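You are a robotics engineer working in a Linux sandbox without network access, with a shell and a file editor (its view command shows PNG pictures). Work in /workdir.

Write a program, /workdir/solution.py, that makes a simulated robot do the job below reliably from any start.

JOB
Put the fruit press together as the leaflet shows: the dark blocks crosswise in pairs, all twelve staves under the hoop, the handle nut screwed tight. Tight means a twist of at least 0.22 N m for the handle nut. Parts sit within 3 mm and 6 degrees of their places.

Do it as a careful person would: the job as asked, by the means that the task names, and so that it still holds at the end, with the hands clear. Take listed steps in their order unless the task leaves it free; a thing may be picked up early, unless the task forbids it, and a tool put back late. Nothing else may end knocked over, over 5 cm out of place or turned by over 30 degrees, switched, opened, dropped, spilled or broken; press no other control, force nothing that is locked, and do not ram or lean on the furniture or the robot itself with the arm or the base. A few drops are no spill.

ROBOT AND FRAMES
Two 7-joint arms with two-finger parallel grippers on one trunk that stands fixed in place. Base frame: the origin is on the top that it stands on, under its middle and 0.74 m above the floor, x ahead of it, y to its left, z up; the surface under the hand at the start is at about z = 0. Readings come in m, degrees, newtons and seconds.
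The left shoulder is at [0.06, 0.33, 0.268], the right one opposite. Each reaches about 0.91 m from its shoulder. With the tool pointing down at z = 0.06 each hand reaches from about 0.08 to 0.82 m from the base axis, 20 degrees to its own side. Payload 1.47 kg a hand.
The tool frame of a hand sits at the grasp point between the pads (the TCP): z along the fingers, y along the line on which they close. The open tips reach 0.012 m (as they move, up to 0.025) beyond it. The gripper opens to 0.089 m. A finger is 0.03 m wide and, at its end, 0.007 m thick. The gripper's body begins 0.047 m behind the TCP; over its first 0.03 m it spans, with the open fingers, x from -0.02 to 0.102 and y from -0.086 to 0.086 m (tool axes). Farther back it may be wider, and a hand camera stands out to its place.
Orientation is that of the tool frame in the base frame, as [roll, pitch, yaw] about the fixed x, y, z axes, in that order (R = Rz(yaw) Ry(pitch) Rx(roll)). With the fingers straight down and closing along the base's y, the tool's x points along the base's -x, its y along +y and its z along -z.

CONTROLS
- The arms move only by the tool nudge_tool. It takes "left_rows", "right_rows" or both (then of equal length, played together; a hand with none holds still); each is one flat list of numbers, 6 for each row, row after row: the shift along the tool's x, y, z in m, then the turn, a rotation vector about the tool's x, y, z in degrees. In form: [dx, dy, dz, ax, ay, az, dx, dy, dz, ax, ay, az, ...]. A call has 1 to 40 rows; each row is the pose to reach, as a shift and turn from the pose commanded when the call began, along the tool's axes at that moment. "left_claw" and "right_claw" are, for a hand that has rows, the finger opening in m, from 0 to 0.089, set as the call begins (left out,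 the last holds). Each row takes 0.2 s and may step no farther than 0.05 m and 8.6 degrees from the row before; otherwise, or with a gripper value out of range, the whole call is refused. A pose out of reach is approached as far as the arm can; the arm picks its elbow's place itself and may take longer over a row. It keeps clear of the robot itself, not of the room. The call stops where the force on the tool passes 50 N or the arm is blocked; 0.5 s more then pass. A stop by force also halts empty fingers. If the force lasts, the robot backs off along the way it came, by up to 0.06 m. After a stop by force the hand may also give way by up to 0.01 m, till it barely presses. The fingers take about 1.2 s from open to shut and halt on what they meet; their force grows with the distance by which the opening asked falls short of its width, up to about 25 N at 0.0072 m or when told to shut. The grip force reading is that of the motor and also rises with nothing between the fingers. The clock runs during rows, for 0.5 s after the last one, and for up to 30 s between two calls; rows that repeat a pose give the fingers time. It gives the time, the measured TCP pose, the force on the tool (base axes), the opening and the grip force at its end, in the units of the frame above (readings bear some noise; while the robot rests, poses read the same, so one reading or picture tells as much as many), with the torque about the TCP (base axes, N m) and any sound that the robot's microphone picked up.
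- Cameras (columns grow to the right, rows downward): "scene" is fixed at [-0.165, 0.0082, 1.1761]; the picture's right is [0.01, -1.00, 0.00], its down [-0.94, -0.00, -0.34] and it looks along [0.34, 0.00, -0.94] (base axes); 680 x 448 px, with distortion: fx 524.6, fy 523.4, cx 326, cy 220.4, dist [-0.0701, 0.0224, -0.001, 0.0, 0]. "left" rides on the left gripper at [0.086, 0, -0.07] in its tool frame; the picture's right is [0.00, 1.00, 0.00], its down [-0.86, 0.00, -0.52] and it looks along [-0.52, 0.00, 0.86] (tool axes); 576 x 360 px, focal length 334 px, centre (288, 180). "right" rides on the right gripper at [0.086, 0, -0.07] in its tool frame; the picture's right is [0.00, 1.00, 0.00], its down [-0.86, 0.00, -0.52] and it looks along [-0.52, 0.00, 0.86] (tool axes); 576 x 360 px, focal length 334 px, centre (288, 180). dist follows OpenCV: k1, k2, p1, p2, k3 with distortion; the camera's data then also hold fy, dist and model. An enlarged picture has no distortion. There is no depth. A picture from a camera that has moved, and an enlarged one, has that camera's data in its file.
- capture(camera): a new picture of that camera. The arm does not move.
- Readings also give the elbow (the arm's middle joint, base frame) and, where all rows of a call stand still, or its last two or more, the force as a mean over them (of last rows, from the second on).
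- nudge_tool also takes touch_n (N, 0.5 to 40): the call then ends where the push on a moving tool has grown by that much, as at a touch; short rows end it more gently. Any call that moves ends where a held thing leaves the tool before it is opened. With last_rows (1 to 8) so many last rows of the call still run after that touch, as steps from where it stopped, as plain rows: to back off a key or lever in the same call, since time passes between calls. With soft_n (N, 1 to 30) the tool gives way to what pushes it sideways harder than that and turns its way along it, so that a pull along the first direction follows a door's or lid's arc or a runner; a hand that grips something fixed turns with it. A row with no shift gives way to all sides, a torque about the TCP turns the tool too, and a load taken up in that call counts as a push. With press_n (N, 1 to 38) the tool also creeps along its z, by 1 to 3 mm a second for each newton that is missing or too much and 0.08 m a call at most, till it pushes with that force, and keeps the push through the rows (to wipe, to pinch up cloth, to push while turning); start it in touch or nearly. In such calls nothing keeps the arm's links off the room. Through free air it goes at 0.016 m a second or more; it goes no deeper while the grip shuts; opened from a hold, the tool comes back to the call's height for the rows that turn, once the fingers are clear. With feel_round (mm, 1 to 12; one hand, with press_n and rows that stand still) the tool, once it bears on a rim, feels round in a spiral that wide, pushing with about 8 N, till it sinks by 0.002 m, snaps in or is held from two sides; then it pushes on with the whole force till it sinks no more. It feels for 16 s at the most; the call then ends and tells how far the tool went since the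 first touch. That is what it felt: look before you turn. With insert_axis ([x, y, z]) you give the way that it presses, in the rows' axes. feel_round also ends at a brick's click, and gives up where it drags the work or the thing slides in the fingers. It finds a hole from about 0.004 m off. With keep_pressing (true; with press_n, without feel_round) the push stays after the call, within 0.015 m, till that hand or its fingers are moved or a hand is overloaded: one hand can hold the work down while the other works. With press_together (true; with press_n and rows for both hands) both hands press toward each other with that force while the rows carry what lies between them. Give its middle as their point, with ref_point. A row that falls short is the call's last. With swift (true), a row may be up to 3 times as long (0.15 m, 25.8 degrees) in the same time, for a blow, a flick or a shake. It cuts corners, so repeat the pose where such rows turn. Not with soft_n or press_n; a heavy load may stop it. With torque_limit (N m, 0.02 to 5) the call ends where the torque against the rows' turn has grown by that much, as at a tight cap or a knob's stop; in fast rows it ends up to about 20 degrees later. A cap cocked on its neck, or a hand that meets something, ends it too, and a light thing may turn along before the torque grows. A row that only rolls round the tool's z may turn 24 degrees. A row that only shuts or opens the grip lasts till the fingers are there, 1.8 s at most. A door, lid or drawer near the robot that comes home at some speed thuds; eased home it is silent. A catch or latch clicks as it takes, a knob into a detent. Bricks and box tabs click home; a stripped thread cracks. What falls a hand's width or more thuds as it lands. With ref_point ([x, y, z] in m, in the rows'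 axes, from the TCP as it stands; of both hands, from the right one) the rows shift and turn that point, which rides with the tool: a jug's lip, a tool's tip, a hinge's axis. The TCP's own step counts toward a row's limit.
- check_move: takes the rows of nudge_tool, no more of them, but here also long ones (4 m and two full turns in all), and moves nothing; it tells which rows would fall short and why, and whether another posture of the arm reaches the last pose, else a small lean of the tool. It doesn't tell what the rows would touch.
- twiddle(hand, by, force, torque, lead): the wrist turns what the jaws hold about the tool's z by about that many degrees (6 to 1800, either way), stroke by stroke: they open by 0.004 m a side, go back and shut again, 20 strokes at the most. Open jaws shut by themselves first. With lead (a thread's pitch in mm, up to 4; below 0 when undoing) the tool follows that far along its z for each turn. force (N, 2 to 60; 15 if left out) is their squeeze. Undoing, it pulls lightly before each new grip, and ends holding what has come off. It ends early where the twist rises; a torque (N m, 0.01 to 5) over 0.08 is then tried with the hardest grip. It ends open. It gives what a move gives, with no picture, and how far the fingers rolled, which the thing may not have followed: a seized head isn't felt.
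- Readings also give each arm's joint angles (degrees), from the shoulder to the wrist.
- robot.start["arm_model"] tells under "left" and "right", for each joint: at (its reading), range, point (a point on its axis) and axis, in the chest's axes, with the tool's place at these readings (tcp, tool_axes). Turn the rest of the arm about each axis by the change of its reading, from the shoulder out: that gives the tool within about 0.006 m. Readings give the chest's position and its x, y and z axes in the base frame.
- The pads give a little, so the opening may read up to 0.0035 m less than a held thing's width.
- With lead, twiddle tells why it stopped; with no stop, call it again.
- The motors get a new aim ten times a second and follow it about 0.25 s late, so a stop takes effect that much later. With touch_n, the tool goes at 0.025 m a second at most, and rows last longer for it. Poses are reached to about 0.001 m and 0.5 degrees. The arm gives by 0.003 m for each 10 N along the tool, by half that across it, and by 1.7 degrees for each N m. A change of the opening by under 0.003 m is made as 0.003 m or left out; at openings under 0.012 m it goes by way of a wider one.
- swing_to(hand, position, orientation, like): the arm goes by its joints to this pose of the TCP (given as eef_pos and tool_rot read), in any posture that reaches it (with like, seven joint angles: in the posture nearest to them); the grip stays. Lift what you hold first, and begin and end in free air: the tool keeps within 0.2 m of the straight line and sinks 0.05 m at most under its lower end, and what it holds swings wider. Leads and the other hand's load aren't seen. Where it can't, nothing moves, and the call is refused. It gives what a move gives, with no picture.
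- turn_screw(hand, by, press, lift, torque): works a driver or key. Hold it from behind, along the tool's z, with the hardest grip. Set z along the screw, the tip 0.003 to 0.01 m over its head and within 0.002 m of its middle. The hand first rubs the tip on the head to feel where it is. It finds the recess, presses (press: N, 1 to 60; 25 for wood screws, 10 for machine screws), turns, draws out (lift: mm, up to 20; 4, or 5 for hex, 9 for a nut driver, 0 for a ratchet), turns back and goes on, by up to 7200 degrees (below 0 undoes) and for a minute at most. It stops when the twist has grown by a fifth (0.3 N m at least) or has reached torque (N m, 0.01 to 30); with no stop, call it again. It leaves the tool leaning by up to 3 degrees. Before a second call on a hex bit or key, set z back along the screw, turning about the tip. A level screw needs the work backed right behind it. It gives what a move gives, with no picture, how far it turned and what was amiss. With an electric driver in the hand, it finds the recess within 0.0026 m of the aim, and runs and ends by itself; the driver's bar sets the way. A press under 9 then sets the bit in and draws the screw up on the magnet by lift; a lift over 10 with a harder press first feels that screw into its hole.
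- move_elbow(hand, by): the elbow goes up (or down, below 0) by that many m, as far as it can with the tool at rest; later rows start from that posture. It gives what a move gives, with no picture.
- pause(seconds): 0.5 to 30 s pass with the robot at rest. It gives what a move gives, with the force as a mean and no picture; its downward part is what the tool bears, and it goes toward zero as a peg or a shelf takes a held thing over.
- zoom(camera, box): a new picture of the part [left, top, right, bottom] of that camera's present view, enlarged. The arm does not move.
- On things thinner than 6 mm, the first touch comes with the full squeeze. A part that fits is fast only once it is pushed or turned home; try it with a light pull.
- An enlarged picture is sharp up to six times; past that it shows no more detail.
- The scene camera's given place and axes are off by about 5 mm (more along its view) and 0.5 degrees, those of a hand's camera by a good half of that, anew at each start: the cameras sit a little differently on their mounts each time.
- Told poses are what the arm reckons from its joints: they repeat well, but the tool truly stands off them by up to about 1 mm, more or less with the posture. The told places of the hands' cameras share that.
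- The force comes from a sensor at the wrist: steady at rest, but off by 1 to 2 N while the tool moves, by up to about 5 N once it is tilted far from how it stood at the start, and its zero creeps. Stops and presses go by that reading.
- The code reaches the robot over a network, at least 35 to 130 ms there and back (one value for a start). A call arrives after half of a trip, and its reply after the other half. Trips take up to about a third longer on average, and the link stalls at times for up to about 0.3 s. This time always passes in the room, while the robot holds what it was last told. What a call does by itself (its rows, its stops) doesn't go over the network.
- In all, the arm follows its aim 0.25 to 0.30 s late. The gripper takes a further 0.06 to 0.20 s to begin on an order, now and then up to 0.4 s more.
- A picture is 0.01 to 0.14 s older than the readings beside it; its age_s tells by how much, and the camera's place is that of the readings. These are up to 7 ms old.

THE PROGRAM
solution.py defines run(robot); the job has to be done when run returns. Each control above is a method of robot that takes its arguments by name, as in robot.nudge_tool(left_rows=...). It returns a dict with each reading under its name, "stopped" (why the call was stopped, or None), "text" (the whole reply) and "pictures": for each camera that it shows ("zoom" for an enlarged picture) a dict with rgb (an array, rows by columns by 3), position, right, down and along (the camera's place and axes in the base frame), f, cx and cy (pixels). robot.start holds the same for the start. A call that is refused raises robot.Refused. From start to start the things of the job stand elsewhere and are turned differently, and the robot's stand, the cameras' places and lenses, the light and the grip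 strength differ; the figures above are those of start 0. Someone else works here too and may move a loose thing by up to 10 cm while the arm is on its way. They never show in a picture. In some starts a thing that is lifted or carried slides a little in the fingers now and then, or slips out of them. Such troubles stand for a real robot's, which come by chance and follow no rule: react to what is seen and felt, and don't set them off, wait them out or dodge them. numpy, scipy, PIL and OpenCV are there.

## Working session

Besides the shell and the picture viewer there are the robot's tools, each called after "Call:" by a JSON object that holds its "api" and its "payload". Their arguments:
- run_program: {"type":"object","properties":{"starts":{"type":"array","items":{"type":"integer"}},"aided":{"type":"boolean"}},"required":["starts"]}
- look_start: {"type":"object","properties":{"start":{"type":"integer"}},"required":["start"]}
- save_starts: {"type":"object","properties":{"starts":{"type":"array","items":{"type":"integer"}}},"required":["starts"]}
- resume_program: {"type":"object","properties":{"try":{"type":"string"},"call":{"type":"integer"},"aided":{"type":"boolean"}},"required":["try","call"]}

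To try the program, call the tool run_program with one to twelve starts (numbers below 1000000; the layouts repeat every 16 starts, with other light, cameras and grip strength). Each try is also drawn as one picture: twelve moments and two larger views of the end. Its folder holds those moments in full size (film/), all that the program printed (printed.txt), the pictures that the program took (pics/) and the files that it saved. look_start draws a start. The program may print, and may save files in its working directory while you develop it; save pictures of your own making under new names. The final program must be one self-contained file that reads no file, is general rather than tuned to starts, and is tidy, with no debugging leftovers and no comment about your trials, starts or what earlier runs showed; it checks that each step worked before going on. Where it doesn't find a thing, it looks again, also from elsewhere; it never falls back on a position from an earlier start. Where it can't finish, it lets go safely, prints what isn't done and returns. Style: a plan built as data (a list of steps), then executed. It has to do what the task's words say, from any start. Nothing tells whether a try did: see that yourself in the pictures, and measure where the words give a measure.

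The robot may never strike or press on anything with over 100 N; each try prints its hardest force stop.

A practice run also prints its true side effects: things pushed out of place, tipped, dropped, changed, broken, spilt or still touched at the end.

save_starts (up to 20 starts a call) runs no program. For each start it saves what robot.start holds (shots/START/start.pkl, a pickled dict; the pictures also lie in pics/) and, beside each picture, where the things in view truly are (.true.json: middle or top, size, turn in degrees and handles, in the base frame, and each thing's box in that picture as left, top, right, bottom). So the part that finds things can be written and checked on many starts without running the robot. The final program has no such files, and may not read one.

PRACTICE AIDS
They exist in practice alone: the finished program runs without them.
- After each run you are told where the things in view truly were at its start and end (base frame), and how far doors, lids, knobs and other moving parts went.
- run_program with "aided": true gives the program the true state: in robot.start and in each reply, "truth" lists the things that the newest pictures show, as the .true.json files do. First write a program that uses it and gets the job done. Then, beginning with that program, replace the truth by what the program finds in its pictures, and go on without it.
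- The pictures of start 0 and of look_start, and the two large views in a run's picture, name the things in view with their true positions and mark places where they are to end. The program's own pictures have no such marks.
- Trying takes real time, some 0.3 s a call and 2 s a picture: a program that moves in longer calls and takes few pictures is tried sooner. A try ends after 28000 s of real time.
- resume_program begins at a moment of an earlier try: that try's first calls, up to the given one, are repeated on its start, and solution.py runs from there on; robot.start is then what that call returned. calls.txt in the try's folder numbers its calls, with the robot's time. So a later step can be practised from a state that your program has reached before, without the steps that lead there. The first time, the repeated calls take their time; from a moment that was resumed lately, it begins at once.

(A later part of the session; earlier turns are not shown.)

```bash
cd /workdir; cat src/50_view*
```

```text
# ---------------------------------------------------------------- seeing

Outline = namedtuple("Outline", "points directions share")
Edges = namedtuple("Edges", "pixels normals offsets contrasts")
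Match = namedtuple("Match", "pose edges colour share")


def ramp(values, none, full):
    return np.clip((values - none) / (full - none), 0, 1)


class View:
    """One picture of a hand's camera, with what stood in its way."""

    def __init__(self, rig, hand, picture):
        self.rig, self.hand, self.tool = rig, hand, rig.pose(hand)
        self.told = shift(*picture["position"])
        self.told[:3, :3] = Rotation.from_matrix(np.transpose([picture[axis] for axis in ("right", "down", "along")])).as_matrix()
        self.focal, self.centre = picture["f"], np.array([picture["cx"], picture["cy"]]) - 0.5
        self.rgb = picture["rgb"].astype(np.float32)
        self.size = np.array(self.rgb.shape[1::-1])
        self.level = cv2.GaussianBlur(np.sqrt(self.rgb + 10), (0, 0), 0.8)
        along = cv2.blur(self.level, (1, 5))
        self.faint = max(0.12, 3 * float(np.median(np.linalg.norm(along[:, 2:] - along[:, :-2], axis=2))))
        self.fingers = Thing(finger_shape(rig.opening(hand)), self.tool)
        arm = rig.arms[hand]
        lower = arm.ball_links <= 4
        centres, radii = rig.body(rig.other(hand))
        self.ball_centres = np.vstack([arm.balls(rig.posture(hand)[None])[0, lower], centres[radii > 0.006]])
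        self.ball_radii = np.r_[arm.radii[lower], radii[radii > 0.006]]
        self.colours = {}

    @property
    def camera(self):
        return self.told @ self.rig.camera_error[self.hand]

    @property
    def eye(self):
        return self.camera[:3, 3]

    def flatten(self, local):
        return self.focal * local[..., :2] / np.maximum(local[..., 2:], 1e-3) + self.centre

    def project(self, points):
        return self.flatten(carry(inverse(self.camera), points))

    def on_plane(self, pixels, height):
        """Where the pixels' rays meet a level plane."""
        rays = np.c_[(pixels - self.centre) / self.focal, np.ones(len(pixels))] @ self.camera[:3, :3].T
        return self.eye + rays * ((height - self.eye[2]) / np.minimum(rays[:, 2:], -0.05))

    def pixel_size(self, point):
        return np.linalg.norm(point - self.eye) / self.focal

    def frames(self, pixels):
        return ((pixels > 3) & (pixels < self.size - 4)).all(-1)

    def shows(self, points, others=()):
        """Which points lie in the picture with nothing known before them."""
        eye, shown = self.eye, self.frames(self.project(points))
        if shown.any():
            ways, balls = points[shown] - eye, self.ball_centres - eye
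            lengths = (ways ** 2).sum(1)[:, None]
            along = np.clip(ways @ balls.T / lengths, 0, 1)
            clear = ((balls ** 2).sum(1) - 2 * along * (ways @ balls.T) + along ** 2 * lengths > self.ball_radii ** 2).all(1)
            near = eye + ways - 0.003 * unit(ways)
            for thing in (self.fingers, *others):
                clear &= ~thing.hides(eye, near, 0.001)
            shown[shown] = clear
        return shown

    def own_edges(self, thing, pixels_apart):
        """The edges that a thing turns to the camera."""
        eye, step = carry(inverse(thing.pose), self.eye), pixels_apart * self.pixel_size(thing.middle)
        points, directions = map(np.vstack, zip(*[solid.edges(eye, step) for solid in thing.shape.solids if solid.drawn]))
        points, directions = carry(thing.pose, points), directions @ thing.pose[:3, :3].T
        across = np.linalg.norm(np.cross(directions, unit(points - self.eye)), axis=1) > 0.25
        seen = across & ~thing.hides(self.eye, points, -0.0002)
        return points[seen], directions[seen]

    def outline(self, thing, others=()):
        points, directions = self.own_edges(thing, 5)
        shown = self.shows(points, [other for other in others if other is not thing])
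        return Outline(points[shown], directions[shown], shown.mean() if len(shown) else 0)

    def lookup(self, image, points, layers=()):
        """An image's values where the points show; nought for those outside the picture."""
        pixels = self.project(points)
        columns, rows = np.moveaxis(np.clip(pixels + 0.5, 0, self.size - 1).astype(int), -1, 0)
        return image[(*layers, rows, columns)] * self.frames(pixels)

    def sample(self, image, pixels):
        flat = pixels.reshape(len(pixels), -1, 2).astype(np.float32)
        values = cv2.remap(image, flat, None, cv2.INTER_LINEAR, borderMode=cv2.BORDER_REPLICATE)
        return values.reshape(pixels.shape[:-1] + image.shape[2:])

    def nearest_edges(self, outline, reach):
        """For each point: its pixel, the normal there, and how far along it the picture has an edge (or nan)."""
        pixels = self.project(outline.points)
        along = unit(self.project(outline.points + 1e-4 * outline.directions) - pixels)
        normals = along[:, ::-1] * (1, -1)
        steps = np.arange(-np.ceil(reach) - 2, np.ceil(reach) + 3)
        grid = pixels[:, None, None] + steps[:, None, None] * normals[:, None, None] + np.arange(-2, 3)[:, None] * along[:, None, None]
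        profile = self.sample(self.level, grid).mean(2)
        strength = np.linalg.norm(profile[:, 2:] - profile[:, :-2], axis=2)
        before, here, after = strength[:, :-2], strength[:, 1:-1], strength[:, 2:]
        offsets = steps[2:-2] + 0.5 * (before - after) / np.minimum(before - 2 * here + after, -1e-6)
        peaks = (here >= before) & (here > after) & (here > self.faint)
        worth = peaks * np.sqrt(np.minimum(here, 8 * self.faint)) * np.exp(-(steps[2:-2] / reach) ** 2)
        best = np.arange(len(pixels)), worth.argmax(1)
        return Edges(pixels, normals, np.where(peaks[best], offsets[best], np.nan), worth[best] ** 2 / (8 * self.faint))

    def verdict(self, thing, others):
        """The shares of a thing's edges and of its colours that the picture has, and the share of it that shows."""
        outline = self.outline(thing, others)
        if len(outline.points) < 8:
            return 0.0, 0.0, 0.0
        near = max(1.2, 0.0008 / self.pixel_size(thing.middle))
        edges = np.mean(np.abs(self.nearest_edges(outline, 1.5 * near).offsets) < near)
        tints = []
        for colour, core in thing.shape.cores.items():
            points = carry(thing.pose, core)
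            points = points[self.shows(points, others)]
            if len(points):
                tints.append(self.lookup(self.colour(colour), points).mean())
        return edges, min(tints, default=1.0), outline.share

    def table_pixels(self):
        """The colours that the picture has where the table lies before the robot."""
        points = np.stack(np.meshgrid(spaced(0.05, 0.55, 0.01), spaced(-0.42, 0.42, 0.01), 0.0), -1).reshape(-1, 3)
        columns, rows = self.project(points[self.shows(points)]).astype(int).T
        return self.rgb[rows, columns]

    def colour(self, name):
        """How well each pixel has a colour, judged against that of the table."""
        if not self.colours:
            light = np.log((cv2.GaussianBlur(self.rgb, (0, 0), 1.0) + 6) / (self.rig.table_colour[self.hand] + 6))
            red, yellow, bright = light[..., 0] - light[..., 1], light[..., 1] - light[..., 2], light.mean(2)
            hue, strength = np.degrees(np.arctan2(yellow, red)), np.hypot(red, yellow)
            grey = ramp(strength, 0.28, 0.18)
            self.colours = {
                "red": ramp(np.abs(hue + 12), 28, 20) * ramp(strength, 0.07, 0.13),
                "dark": ramp(np.abs(hue - 29), 26, 19) * ramp(strength, 0.05, 0.1) * ramp(bright, 0.1, -0.15),
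                "oak": ramp(np.abs(hue - 60), 20, 13) * ramp(strength, 0.15, 0.25),
                "black": grey * ramp(bright, -0.35, -0.7),
                "steel": grey}
        return self.colours[name]

    def unblocked(self, others):
        """The mask of the pixels that look on the table past all that is known."""
        grid = np.stack(np.meshgrid(*[np.arange(2, side, 4) for side in self.size]), -1)
        points = self.on_plane(grid.reshape(-1, 2), 0.01)
        return cv2.resize(self.shows(points, others).reshape(grid.shape[:2]).astype(np.float32), tuple(self.size))

    @cached_property
    def edge_maps(self):
        """For six directions, how well an edge with that normal lies near each pixel."""
        size = self.pixel_size(self.on_plane(self.centre[None], 0)[0])
        level = cv2.GaussianBlur(self.level, (0, 0), max(0.3, 0.0005 / size))
        across, down = (cv2.Sobel(level, -1, *order) * max(1, 0.0005 / size) / 4 for order in ((1, 0), (0, 1)))
        whole = np.sqrt((across ** 2 + down ** 2).sum(2))
        brush = cv2.getStructuringElement(cv2.MORPH_ELLIPSE, (2 * int(0.002 / size + 0.5) + 1,) * 2)
        maps = []
        for angle in np.radians(np.arange(0, 180, 30)):
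            part = np.linalg.norm(across * np.cos(angle) + down * np.sin(angle), axis=2).astype(np.float32)
            edge = ramp(part, self.faint, 3 * self.faint) * (part > 0.9 * whole)
            maps.append(cv2.GaussianBlur(cv2.dilate(edge, brush), (0, 0), 0.001 / size) - 0.3)
        return np.array(maps)

    def support(self, maps, points, directions):
        """The edge maps' values for edges through points; rows of points share their directions."""
        first = points.reshape(-1, *directions.shape)[0]
        along = self.project(first + 1e-4 * directions) - self.project(first)
        return self.lookup(maps, points, [np.round(np.degrees(np.arctan2(along[:, 0], -along[:, 1])) / 30).astype(int) % 6])

    def edge_scores(self, maps, shape, pose, places):
        """How well edge maps bear out a shape in a pose that is shifted to each of some neighbouring places."""
        middle = places.mean(0)
        points, directions = self.own_edges(Thing(shape, shift(*middle) @ pose), max(5, 0.1 * shape.radius / self.pixel_size(middle)))
        return self.support(maps, points - middle + places[:, None], directions).mean(1) if len(points) else np.zeros(len(places))


def adjust(shape, views, poses_of, spread, reaches, others=(), seen=None):
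    """The values for which poses_of(values), one pose for each view, lays the shape's edges on the pictures'.

    Edges are first sought about the poses in seen, where these are given.
    """
    spread = np.array(spread, float)
    values = np.zeros(len(spread))
    for reach in reaches:
        pairs = []
        for index, (view, pose) in enumerate(zip(views, seen or poses_of(values * spread))):
            thing = Thing(shape, pose)
            outline = view.outline(thing, others)
            if len(outline.points):
                span = max(2, reach / view.pixel_size(thing.middle))
                pixels, normals, offsets, _ = view.nearest_edges(outline, span)
                good = ~np.isnan(offsets)
                pairs.append((index, inverse(view.camera), carry(inverse(pose), outline.points[good]),
                              (pixels + normals * offsets[:, None])[good], normals[good] / (0.3 * span)))
        if not pairs:
            break

        def misses(trial):
            poses = poses_of(trial * spread)
            return np.concatenate([((views[index].flatten(carry(back @ poses[index], points)) - pixels) * normals).sum(1)
                                   for index, back, points, pixels, normals in pairs])

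        now = misses(values)
        slopes = np.transpose([(misses(values + 0.01 * step) - now) / 0.01 for step in np.eye(len(values))])
        change = np.zeros(len(values))
        for softness in (100, 3, 2, 1, 1):
            weighted = slopes.T * 0.25 / (1 + ((now + slopes @ change) / softness) ** 2) ** 1.5
            change = -np.linalg.solve(weighted @ slopes + np.eye(len(values)), weighted @ now + values)
        values, seen = values + change, None
    return values * spread


def judge(thing, views, others=()):
    """How well views bear out a thing: the shares of its edges and of its colours that are there, and of it that shows.

    Of several views, the last share is that of the second best.
    """
    others = [other for other in others if other is not thing]
    edges, colours, shares = np.transpose([view.verdict(thing, others) for view in views])
    weights = shares / max(shares.sum(), 1e-9)
    return Match(thing.pose, weights @ edges, weights @ colours, np.sort(shares)[-2:][0])


def merit(match):
    return match.edges * match.colour * min(1, 0.4 + match.share)


def believable(match, share=0.45, colour=0.6):
    return match.edges > 0.6 and match.colour >= colour and match.share > share


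def refit(thing, views, spread, reaches, others=(), axes=np.eye(4)):
    """Fit a thing to views; spread tells how far it may shift and turn along the axes."""
    others = [other for other in others if other is not thing]
    hinge = shift(*thing.middle)
    hinge[:3, :3] = axes[:3, :3]
    rest = inverse(hinge) @ thing.pose
    twist = adjust(thing.shape, views, lambda twist: [hinge @ pose_of(twist) @ rest] * len(views), spread, reaches, others)
    return judge(Thing(thing.shape, hinge @ pose_of(twist) @ rest), views, others)


def best_fit(thing, *how):
    """Refit a thing. A middling match may have caught a wrong edge, and is tried anew from a little aside."""
    match = refit(thing, *how)
    starts = [turn(z=angle) @ shift(0.005) for angle in range(0, 360, 60)] if 0.35 < match.edges < 0.8 else []
    return max([match] + [refit(Thing(thing.shape, shift(*start[:3, 3]) @ match.pose), *how) for start in starts], key=merit)


def distinct(shape, scored, distance, angle, most):
    """The best of scored poses that lie farther from each other than a distance or an angle."""
    chosen, marks = [], []
    for _, pose in sorted(scored, key=lambda pair: -pair[0]):
        middle = carry(pose, shape.middle)
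        if all(np.linalg.norm(middle - mark) > distance or apart(pose, other)[1] > angle for other, mark in zip(chosen, marks)):
            chosen.append(pose)
            marks.append(middle)
            if len(chosen) == most:
                break
    return chosen


def hunt(view, shape, poses, others, area, most=6):
    """Places in a view where a thing may lie in one of the poses, shifted over an area; the likeliest first."""
    corners = view.on_plane(np.array([(0, 0), (0, 1), (1, 0), (1, 1)]) * view.size, 0)[:, :2]
    low, high = np.maximum(corners.min(0) - shape.radius, area[0]), np.minimum(corners.max(0) + shape.radius, area[1])
    step = max(0.004, shape.radius / 35)
    spots = np.stack(np.meshgrid(np.arange(low[0], high[0], step), np.arange(low[1], high[1], step), 0.0), -1).reshape(-1, 3)
    if not len(spots):
        return []
    free = view.unblocked(others)
    maps, found = view.edge_maps * free, []
    colour, core = next(iter(shape.cores.items()), (None, None))
    if colour:
        core, tint = core[::max(1, len(core) // 10)], view.colour(colour) * free
        size = view.pixel_size(view.on_plane(view.centre[None], 0)[0])
        close = cv2.distanceTransform((tint < 0.5).astype(np.uint8), cv2.DIST_L2, 3) < (0.004 + np.ptp(core, axis=0).max() / 2) / size
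        spots = spots[view.lookup(close, spots + carry(poses[0], shape.middle))]
    for pose in poses:
        tints = view.lookup(tint, spots[:, None] + carry(pose, core)).mean(1) if colour else np.ones(len(spots))
        for places, shares in clusters(shape, spots[tints > 0.45], tints[tints > 0.45]):
            scores = view.edge_scores(maps, shape, pose, places) + 0.2 * (shares - 1)
            found += [(scores[index], shift(*places[index]) @ pose) for index in np.argsort(-scores)[:4] if scores[index] > 0.05]
    return distinct(shape, found, 0.6 * shape.radius, 360, most)


def clusters(shape, places, values):
    """Places, and values that go with them, in groups from which a shape looks much the same."""
    cells = np.floor(places[:, :2] / (0.08 + shape.radius)) @ (1, 1000)
    return [(places[cells == cell], values[cells == cell]) for cell in np.unique(cells)]


def all_ways(shape):
    """Orientations about ten degrees apart that cover all the ways in which a shape can be turned."""
    rolls = range(0, shape.period or 1, 10 if np.ptp(shape.skin[:, :2]) > 0.04 else 22)
    return [turn(z=heading) @ turn(y=tilt) @ turn(z=roll)
            for tilt in range(0, 91 if shape.reversible else 181, 9)
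            for heading in np.linspace(0, 360, 1 + int(40 * np.sin(np.radians(tilt))), endpoint=False) for roll in rolls]


def rummage(views, shape, others, spot):
    """Poses in which a thing may lie near a spot any way up, also on or against others; the likeliest first.

    They are tried wherever the views, taken together, leave room for the thing's colour.
    """
    colour, core = next(iter(shape.cores.items()))
    step, counts = 0.004, (110, 110, 42)
    points = spot + step * (np.indices(counts).reshape(3, -1).T - (55, 55, -0.5))
    tinted = np.array([view.lookup(view.colour(colour), points) > 0.3 for view in views])
    likely = np.flatnonzero(tinted.sum(0) >= 2)
    shown = np.array([view.shows(points[likely], others) for view in views])
    votes = (shown & tinted[:, likely]).sum(0)
    free = np.min([other.gaps(points[likely], 0.0) for other in others], axis=0) > 0.001
    likely = likely[free & (votes >= 2) & (votes > 0.7 * shown.sum(0))]
    cells, room = np.transpose(np.unravel_index(likely, counts)), np.zeros(counts)
    room.flat[likely] = 1
    room, cells = np.pad(room, 20), cells + 20
    anchor = core[np.linalg.norm(core - core.mean(0), axis=1).argmin()]
    core, found = core[np.linspace(0, len(core) - 1, 12).astype(int)], []
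    for way in all_ways(shape):
        pose = way @ shift(*-anchor)
        fills = room[tuple((cells[:, None] + np.round(carry(pose, core) / step).astype(int)).T)].mean(0)
        fits = (fills > 0.55) & (points[likely, 2] + carry(pose, shape.skin)[:, 2].min() > -0.006)
        for places, shares in clusters(shape, points[likely[fits]], fills[fits]):
            scores = np.mean([view.edge_scores(view.edge_maps, shape, pose, places) for view in views], axis=0) + 0.2 * shares
            found.append((scores.max(), shift(*places[scores.argmax()]) @ pose))
    return distinct(shape, found, 0.012, 15, 30)


def table_edge(views, axis, places, along, length, others):
    """The first of the places on an axis where a straight edge of some length crosses the table's plane, or None."""
    points = np.zeros((len(places), len(along), 3))
    points[..., axis], points[..., 1 - axis] = places[:, None], along
    directions = np.tile(np.eye(3)[1 - axis], (len(along), 1))
    edges = []
    for view in views:
        shown = view.shows(points.reshape(-1, 3), others).reshape(points.shape[:2])
        there = (view.support(view.edge_maps, points, directions) > 0.15) & shown
        long_enough = (there.sum(1) * (along[1] - along[0]) > length) & (there.sum(1) > 0.85 * shown.sum(1))
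        edges += list(np.flatnonzero(long_enough)[:1])
    return places[min(edges)] if edges else None
```

```bash
cd /workdir; cat src/60_room*
```

```text
# ---------------------------------------------------------------- knowing the table

STOCK = ((FULL_RACK, 2), (DISC, 1), (HOOP, 1), (COLLAR, 1), (BLOCK, 4), (NUT, 1))
COLOURED = (DISC, BLOCK, COLLAR, STAVE, NUT)
FIRST_LOOKS = (("left", 0.42, 0.42), ("right", 0.42, -0.05), ("right", 0.2, -0.12), ("right", 0.36, -0.5),
               ("left", 0.15, 0.15), ("left", 0.4, 0.15))
FURTHER_LOOKS = [("left" if y > 0 else "right", x, y) for y in (0.55, -0.4, 0.25, -0.15, -0.7, 0.02, 0.8) for x in (0.25, 0.55, 0.05)]
ON_TABLE = (0.01, 0.01, 0.0002, 0.1, 0.1, 10)
ANY_WAY = (0.006, 0.006, 0.006, 8, 8, 8)
UNCALIBRATED = (0.01, 0.01, 0.008, 0.4, 0.4, 3)
FROM_AFAR = (0.005, 0.003, 0.002, 0.0012)
FROM_NEAR = (0.005, 0.003, 0.0015, 0.001, 0.0006)


def viewpoint(target, distance, heading, elevation):
    """The tool pose from which the camera looks at a point, so many degrees below the horizon."""
    tool = pointing_down(heading, elevation - 90 + CAMERA_TILT)
    return shift(*(target - carry(tool @ CAMERA_MOUNT, np.array([0, 0, distance])))) @ tool


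def resting_poses(shape, fallen):
    """For each side that a thing rests on as laid out, or also after a fall, its poses about the origin."""
    def headings(rest):
        if abs(rest[2, 2]) > 0.999:
            return range(0, shape.period or 1, 6 if shape.radius > 0.08 else 12)
        return range(0, 180 if shape.reversible else 360, 9)

    rests = RESTS.get(shape, [np.eye(4)])[:None if fallen else 1]
    return [[turn(z=angle) @ rest for angle in headings(rest)] for rest in rests]


def close_fit(thing, views, others):
    """Fit a thing to enlarged views. It stays as it rests, unless another way fits clearly better."""
    level, free = (best_fit(thing, views, spread, FROM_NEAR, others) for spread in (ON_TABLE, ANY_WAY))
    return free if free.edges > level.edges + 0.06 else level


def cheapest(routes):
    return min(filter(None, routes), key=lambda route: route.cost, default=None)


class Room:
    """Finds the things on the table and keeps track of them."""

    def __init__(self, rig):
        self.rig, self.things = rig, rig.things
        self.pan = None
        self.seated, self.parking = {}, {}
        self.at_work = None

    def area(self):
        return np.array([(-0.08, self.rig.side_wall - (0.45 if self.pan is None else 0)), (self.rig.far_wall, 1.0)])

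    def loose(self, shape):
        return [thing for thing in self.things if thing.shape is shape and thing not in self.seated]

    def on_seat(self, shape, seat):
        return [thing for thing, taken in self.seated.items() if thing.shape is shape and apart(seat, taken)[0] < 0.005]

    def move_pan(self, pose):
        self.pan.pose = pose
        for thing, seat in self.seated.items():
            thing.pose = pose @ seat

    def find_parking(self):
        """Choose for each hand a place up on its own side, out of the other's way."""
        rig, middle = self.rig, self.pan.pose[:2, 3]
        for hand, arm in rig.arms.items():
            routes = []
            for x, y, heading in product((0.2, 0.32, 0.44), (0.38, 0.48, 0.58), (0, 90 * arm.mirror, 180)):
                pose = shift(x, middle[1] - arm.mirror * y, 0.38) @ pointing_down(heading)
                route = rig.route(hand, [pose], np.zeros(7)) if rig.hand_gap(pose, WIDE_OPEN) > 0.04 else None
                if route:
                    nearest = np.linalg.norm(arm.balls(route.posture[None])[0, arm.ball_links > 2, :2] - middle, axis=1).min()
                    routes.append(route._replace(cost=route.cost + 6 * max(0, 0.42 - nearest)))
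            if not routes:
                raise Trouble(f"there is no room to park the {hand} arm")
            self.parking[hand] = cheapest(routes)

    def call_on(self, hand):
        """Give a hand the middle of the table."""
        if self.at_work != hand:
            self.rig.travel(self.parking[self.rig.other(hand)])
            self.at_work = hand

    def look(self, hand, target, distance, headings=range(0, 360, 45), elevations=(90, 75, 60), radius=None):
        """A picture of a point from the handiest of several sides."""
        rig, target = self.rig, np.array(target)
        routes = []
        for heading in headings:
            for elevation in elevations:
                pose = viewpoint(target, distance, heading, elevation)
                route = rig.route(hand, [pose]) if rig.hand_gap(pose, rig.opening(hand)) > 0.02 else None
                routes.append(route and route._replace(cost=route.cost + 0.01 * abs(elevation - elevations[0])))
        rig.travel(cheapest(routes))
        return rig.picture(hand, radius and target, radius)

    def views_round(self, hand, target, distance, radius=None):
        """Pictures of a point from those of four sides that the hand can reach, and then from above."""
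        first = heading_of(self.rig.pose(hand) @ turn(y=180))
        for quarter in range(5):
            farther, elevations = (0.1, (85, 75)) if quarter == 4 else (0, (62, 75))
            try:
                yield self.look(hand, target, distance + farther, first + 90 * quarter + np.array([0, -20, 20]), elevations, radius)
            except OutOfReach:
                continue

    def views_over(self, looks):
        """Pictures from high over those points of the table that their hands can reach."""
        for hand, x, y in looks:
            try:
                if self.parking:
                    self.call_on(hand)
                yield self.look(hand, (x, y, 0), 0.5, (0, 180, -45, -90, 45, 90) if abs(y) > 0.45 else (0, 180))
            except OutOfReach:
                continue

    def plausible(self, thing, others):
        """Whether a thing rests on something, and lies neither in the table, nor in others, nor in the robot."""
        skin, inside, doubt = thing.skin, carry(thing.pose, thing.shape.inside), 0.006 + 0.06 * thing.shape.radius
        bases = np.array([arm.shoulder[:2] for arm in self.rig.arms.values()])
        return (-doubt < skin[:, 2].min() and min(skin[:, 2].min(), *(other.gaps(skin, 0).min() for other in others)) < doubt
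                and all(np.mean(other.gaps(inside, 0) < -0.001) < 0.15 for other in others)
                and np.linalg.norm(skin[:, None, :2] - bases, axis=2).min() > 0.05)

    def best_of(self, shape, matches, others, share=0.45):
        """The different things that believable matches stand for; the best first."""
        scored = [(merit(match), match.pose) for match in matches
                  if believable(match, share) and self.plausible(Thing(shape, match.pose), others)]
        return [Thing(shape, pose) for pose in distinct(shape, scored, 0.6 * shape.radius, 360, 8)]

    def sightings(self, shape, views, area=None, fallen=False, spread=ON_TABLE, guesses=(), ignored=()):
        """Where the views show a shape on the table, or at one of the guesses, and nothing else is known to be."""
        others, area = self.rig.in_sight(*ignored), self.area() if area is None else area
        matches = []
        for view in views:
            starts = [pose for poses in resting_poses(shape, fallen) for pose in hunt(view, shape, poses, others, area)]
            matches += [refit(Thing(shape, pose), [view], spread, FROM_AFAR, others) for pose in [*guesses, *starts]]
        return self.best_of(shape, matches, others)

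    def find_walls(self, views):
        rig, known = self.rig, self.rig.in_sight()
        side = table_edge(views, 1, np.arange(rig.side_wall + 0.02, -1.1, -0.003), spaced(0.1, 0.72, 0.005), 0.2, known)
        far = table_edge(views, 0, np.arange(0.7, 1.1, 0.003), spaced(-0.9, 0.9, 0.005), 0.12, known)
        rig.side_wall = rig.side_wall if side is None else side + 0.005
        rig.far_wall = rig.far_wall if far is None else far - 0.005

    def find_leaflet(self, views):
        """Put the leaflet's stand in the place of the room that was kept free for it."""
        known = self.rig.in_sight()
        spots = np.stack(np.meshgrid(spaced(0.42, 0.72, 0.005), self.pan.pose[1, 3] + spaced(-0.4, 0.4, 0.005), 0.0), -1).reshape(-1, 3)
        points, directions = LEAFLET.solids[0].edges(np.zeros(3), 0.025)
        points, directions = points[::2], directions[::2]
        angles = range(-12, 13, 2)
        scores = np.zeros((len(angles), len(spots)))
        for view in views:
            maps = view.edge_maps * view.unblocked(known)
            for row, angle in zip(scores, angles):
                row += view.support(maps, carry(turn(z=angle), points) + spots[:, None], carry(turn(z=angle), directions)).mean(1)
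        angle, spot = np.unravel_index(scores.argmax(), scores.shape)
        note("leaflet", scores.max())
        if scores.max() > 0.3:
            self.things[:] = known + [Thing(LEAFLET, shift(*spots[spot]) @ turn(z=angles[angle]))]

    def turn_pan(self, shape, views, angles):
        """Turn the pan's frame by that one of the angles at which the views bear out a shape best."""
        poses = [self.pan.pose @ turn(z=angle) for angle in angles]
        others = [thing for thing in self.rig.in_sight() if thing.shape is not shape]
        worth = [sum((edges - 0.3) * share for edges, _, share in (view.verdict(Thing(shape, pose), others) for view in views))
                 for pose in poses]
        note("turn", shape.name, np.round(np.sort(worth)[-3:], 1))
        self.move_pan(poses[np.argmax(worth)])

    def calibrate(self, hand):
        """Learn how the camera sits on its hand from views of the pan from all round."""
        rig, views, seen = self.rig, [], []
        self.call_on(hand)
        for view in self.views_round(hand, carry(self.pan.pose, np.array([0, 0, 0.05])), 0.28):
            near = self.pan.pose[:2, 3] + [[-0.025], [0.025]]
            matches = [refit(Thing(PAN, pose), [view], UNCALIBRATED, (0.003, 0.003, 0.002, 0.001))
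                       for height in spaced(-0.015, 0.015, 0.006)
                       for pose in hunt(view, PAN, [shift(z=height) @ turn(z=heading_of(self.pan.pose))], [], near, 1)]
            for match in sorted(filter(believable, matches), key=merit)[-1:]:
                views.append(view)
                seen.append(match.pose)
        if len(views) < 3:
            raise Trouble(f"the {hand} camera did not see the pan from enough sides")

        def pan_pose(values):
            return self.pan.pose @ shift(*values[6:8]) @ turn(z=values[8])

        def poses_of(values):
            return [view.camera @ inverse(pose_of(values[:6])) @ inverse(view.camera) @ pan_pose(values) for view in views]

        def improve(seen):
            values = adjust(PAN, views, poses_of, (0.004, 0.004, 0.008) + (0.6,) * 3 + (0.02, 0.02, 3), (0.002, 0.0015, 0.001), seen=seen)
            rig.camera_error[hand] = rig.camera_error[hand] @ pose_of(values[:6])
            self.move_pan(pan_pose(values))

        improve(seen)
        self.turn_pan(PAN, views, range(-14, 15, 2))
        improve(None)
        note("calib", hand, len(views), twist_of(rig.camera_error[hand]), self.pan.pose[:2, 3], round(heading_of(self.pan.pose), 1), np.round([judge(self.pan, [view]).edges for view in views], 2))
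        return views

    def count_stock(self, views):
        """Add what the views show of the parts that are still missing, and tell whether all are there."""
        for shape, count in STOCK:
            missing = count - len(self.loose(RACK if shape is FULL_RACK else shape))
            for thing in self.sightings(shape, views)[:missing] if missing else ():
                if shape is FULL_RACK:
                    self.things += [Thing(RACK, thing.pose)] + [Thing(STAVE, thing.pose @ place) for place in RACK_PLACES]
                else:
                    self.things.append(thing)
        return all(len(self.loose(RACK if shape is FULL_RACK else shape)) == count for shape, count in STOCK)

    def take_stock(self):
        """Find the walls, the pan and all parts, and calibrate both cameras."""
        rig, further = self.rig, self.views_over(FURTHER_LOOKS)
        rig.ground = SPINDLE_TOP
        self.things.append(Thing(UNSEEN, np.eye(4)))
        views = [View(rig, hand, rig.robot.start["pictures"][hand]) for hand in HANDS] + list(self.views_over(FIRST_LOOKS))

        def look_further(what):
            view = next(further, None)
            if view is None:
                raise Hopeless(f"could not find {what}")
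            views.append(view)

        for hand in HANDS:
            rig.table_colour[hand] = np.median(np.vstack([view.table_pixels() for view in views if view.hand == hand]), axis=0)
        pans = self.sightings(PAN, views[2:], spread=UNCALIBRATED)
        while not pans:
            look_further("the pan")
            pans = self.sightings(PAN, views[-1:], spread=UNCALIBRATED)
        self.pan = Thing(PAN, levelled(pans[0].pose))
        self.things.append(self.pan)
        self.find_walls(views)
        self.find_parking()
        close = self.calibrate("right") + self.calibrate("left")
        self.turn_pan(SPOUT, close, range(0, 360, 30))
        self.find_leaflet(views)
        self.find_walls(views)
        rig.ground = 0.0
        complete = self.count_stock(views)
        while not complete:
            look_further("all parts")
            complete = self.count_stock(views[-1:])
        note("walls", rig.side_wall, rig.far_wall, [(t.shape.name, t.pose[:2, 3].round(3).tolist(), round(heading_of(t.pose))) for t in self.things if t.shape is not STAVE])

    def in_pan(self, thing):
        return np.linalg.norm(thing.middle[:2] - self.pan.pose[:2, 3]) < 0.11

    def group_of(self, thing):
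        """The things that stand and move together with this one."""
        if thing is self.pan or thing in self.seated:
            return [self.pan, *self.seated]
        for rack in self.loose(RACK) if thing.shape is STAVE else ():
            staves = [stave for stave in self.loose(STAVE) if rack.gaps(stave.pose[None, :3, 3], 0)[0] < 0]
            if thing in staves:
                return [rack] + staves
        return [thing]

    def move_group(self, group, pose):
        change = pose @ inverse(group[0].pose)
        for member in group:
            member.pose = change @ member.pose

    def glimpses(self, hand, group, shape, guesses):
        """Where things that stand together and make up a shape may be: near where they were, or else anywhere."""
        spot, views = carry(group[0].pose, shape.middle) * (1, 1, 0), []
        hand = hand if abs(spot[1]) < 0.2 else HANDS[int(spot[1] < 0)]
        self.call_on(hand)
        for view in self.views_round(hand, spot + (0, 0, 0.02), 0.38):
            views.append(view)
            yield from self.sightings(shape, [view], spot[:2] + [[-0.25], [0.25]], True, guesses=guesses, ignored=group)[:2]
        if len(group) == 1 and len(views) > 1:
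            others = self.rig.in_sight(*group)
            starts = [*guesses, *(rummage(views, shape, others, spot) if shape in COLOURED else ())]
            matches = [refit(Thing(shape, pose), views, ANY_WAY, FROM_AFAR, others) for pose in starts]
            note("rummage", [(show(match.pose), np.round(match[1:], 2)) for match in sorted(matches, key=merit)[:-4:-1]])
            yield from self.best_of(shape, matches, others, share=0.2)[:3]
        for view in self.views_over(FIRST_LOOKS + FURTHER_LOOKS):
            yield from self.sightings(shape, [view], None, True, ignored=group)[:2]

    def search(self, hand, group, shape, guesses=()):
        """Find things that stand together again. A glimpse counts once enlarged pictures from two sides bear it out."""
        for glimpse in self.glimpses(hand, group, shape, guesses):
            others, views = self.rig.in_sight(*group), []
            for view in self.views_round(self.at_work, glimpse.middle, 0.3, shape.radius + 0.02):
                views.append(view)
                if len(views) > 1 and judge(glimpse, views, others).share > 0.4:
                    break
            near = glimpse.middle[:2] + [[-0.02], [0.02]]
            rivals = self.sightings(shape, views, near, True, ignored=group)[:3] if shape in RESTS else []
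            found = self.best_of(shape, [close_fit(thing, views, others) for thing in [glimpse, *rivals] if views], others, share=0.2)
            note("seek", shape.name, show(glimpse.pose), len(rivals), [(show(one.pose), np.round(judge(one, views, others)[1:], 2), off(group[0], one.pose)) for one in found])
            if found:
                self.move_group(group, found[0].pose)
                return views
        raise Hopeless(f"could not find the {shape.name} again")

    def seek_press(self, hand):
        """Find the press again. If it has been moved, its ribs and its spout tell how it is turned."""
        group, before = self.group_of(self.pan), self.pan.pose
        self.search(hand, group, round_parts(joined(group).shape))
        self.move_pan(shift(*self.pan.pose[:2, 3]) @ turn(z=heading_of(before)))
        if apart(before, self.pan.pose)[0] > 0.004:
            views = list(self.views_round(self.at_work, self.pan.middle, 0.28))
            self.turn_pan(PAN, views, range(-15, 15))
            self.turn_pan(SPOUT, views, range(0, 360, 30))

    def seek(self, hand, thing, guesses=()):
        """Find a thing again that was moved or has fallen, first of all at the poses in guesses."""
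        if thing not in self.things:
            self.things.append(thing)
        if thing in self.seated:
            return self.seek_press(hand)
        group = self.group_of(thing)
        if len(group) > 1:
            views = self.search(hand, group, joined(group).shape)
            if believable(judge(thing, views, self.rig.in_sight()), share=0.1):
                return
        self.search(hand, [thing], thing.shape, guesses)

    def free_spots(self, thing):
        """Places on the table with room all round for a thing, the roomiest and nearest first."""
        rig = self.rig
        spots = np.stack(np.meshgrid(spaced(0.14, 0.52, 0.02), self.pan.pose[1, 3] + spaced(-0.5, 0.5, 0.02), 0.02), -1).reshape(-1, 3)
        gaps = np.min([other.gaps(spots, 0.0) for other in self.things if other is not thing] + [spots[:, 1] - rig.side_wall - 0.06]
                      + [np.linalg.norm(spots[:, :2] - arm.shoulder[:2], axis=1) - 0.14 for arm in rig.arms.values()], axis=0)
        chosen = []
        for index in np.argsort(0.1 * np.linalg.norm(spots - thing.middle, axis=1) - np.minimum(gaps, 0.11)):
            if gaps[index] > thing.shape.radius + 0.01 and all(np.linalg.norm(spots[index] - other) > 0.1 for other in chosen):
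                chosen.append(spots[index])
        return [shift(*spot[:2]) for spot in chosen[:6]]
```

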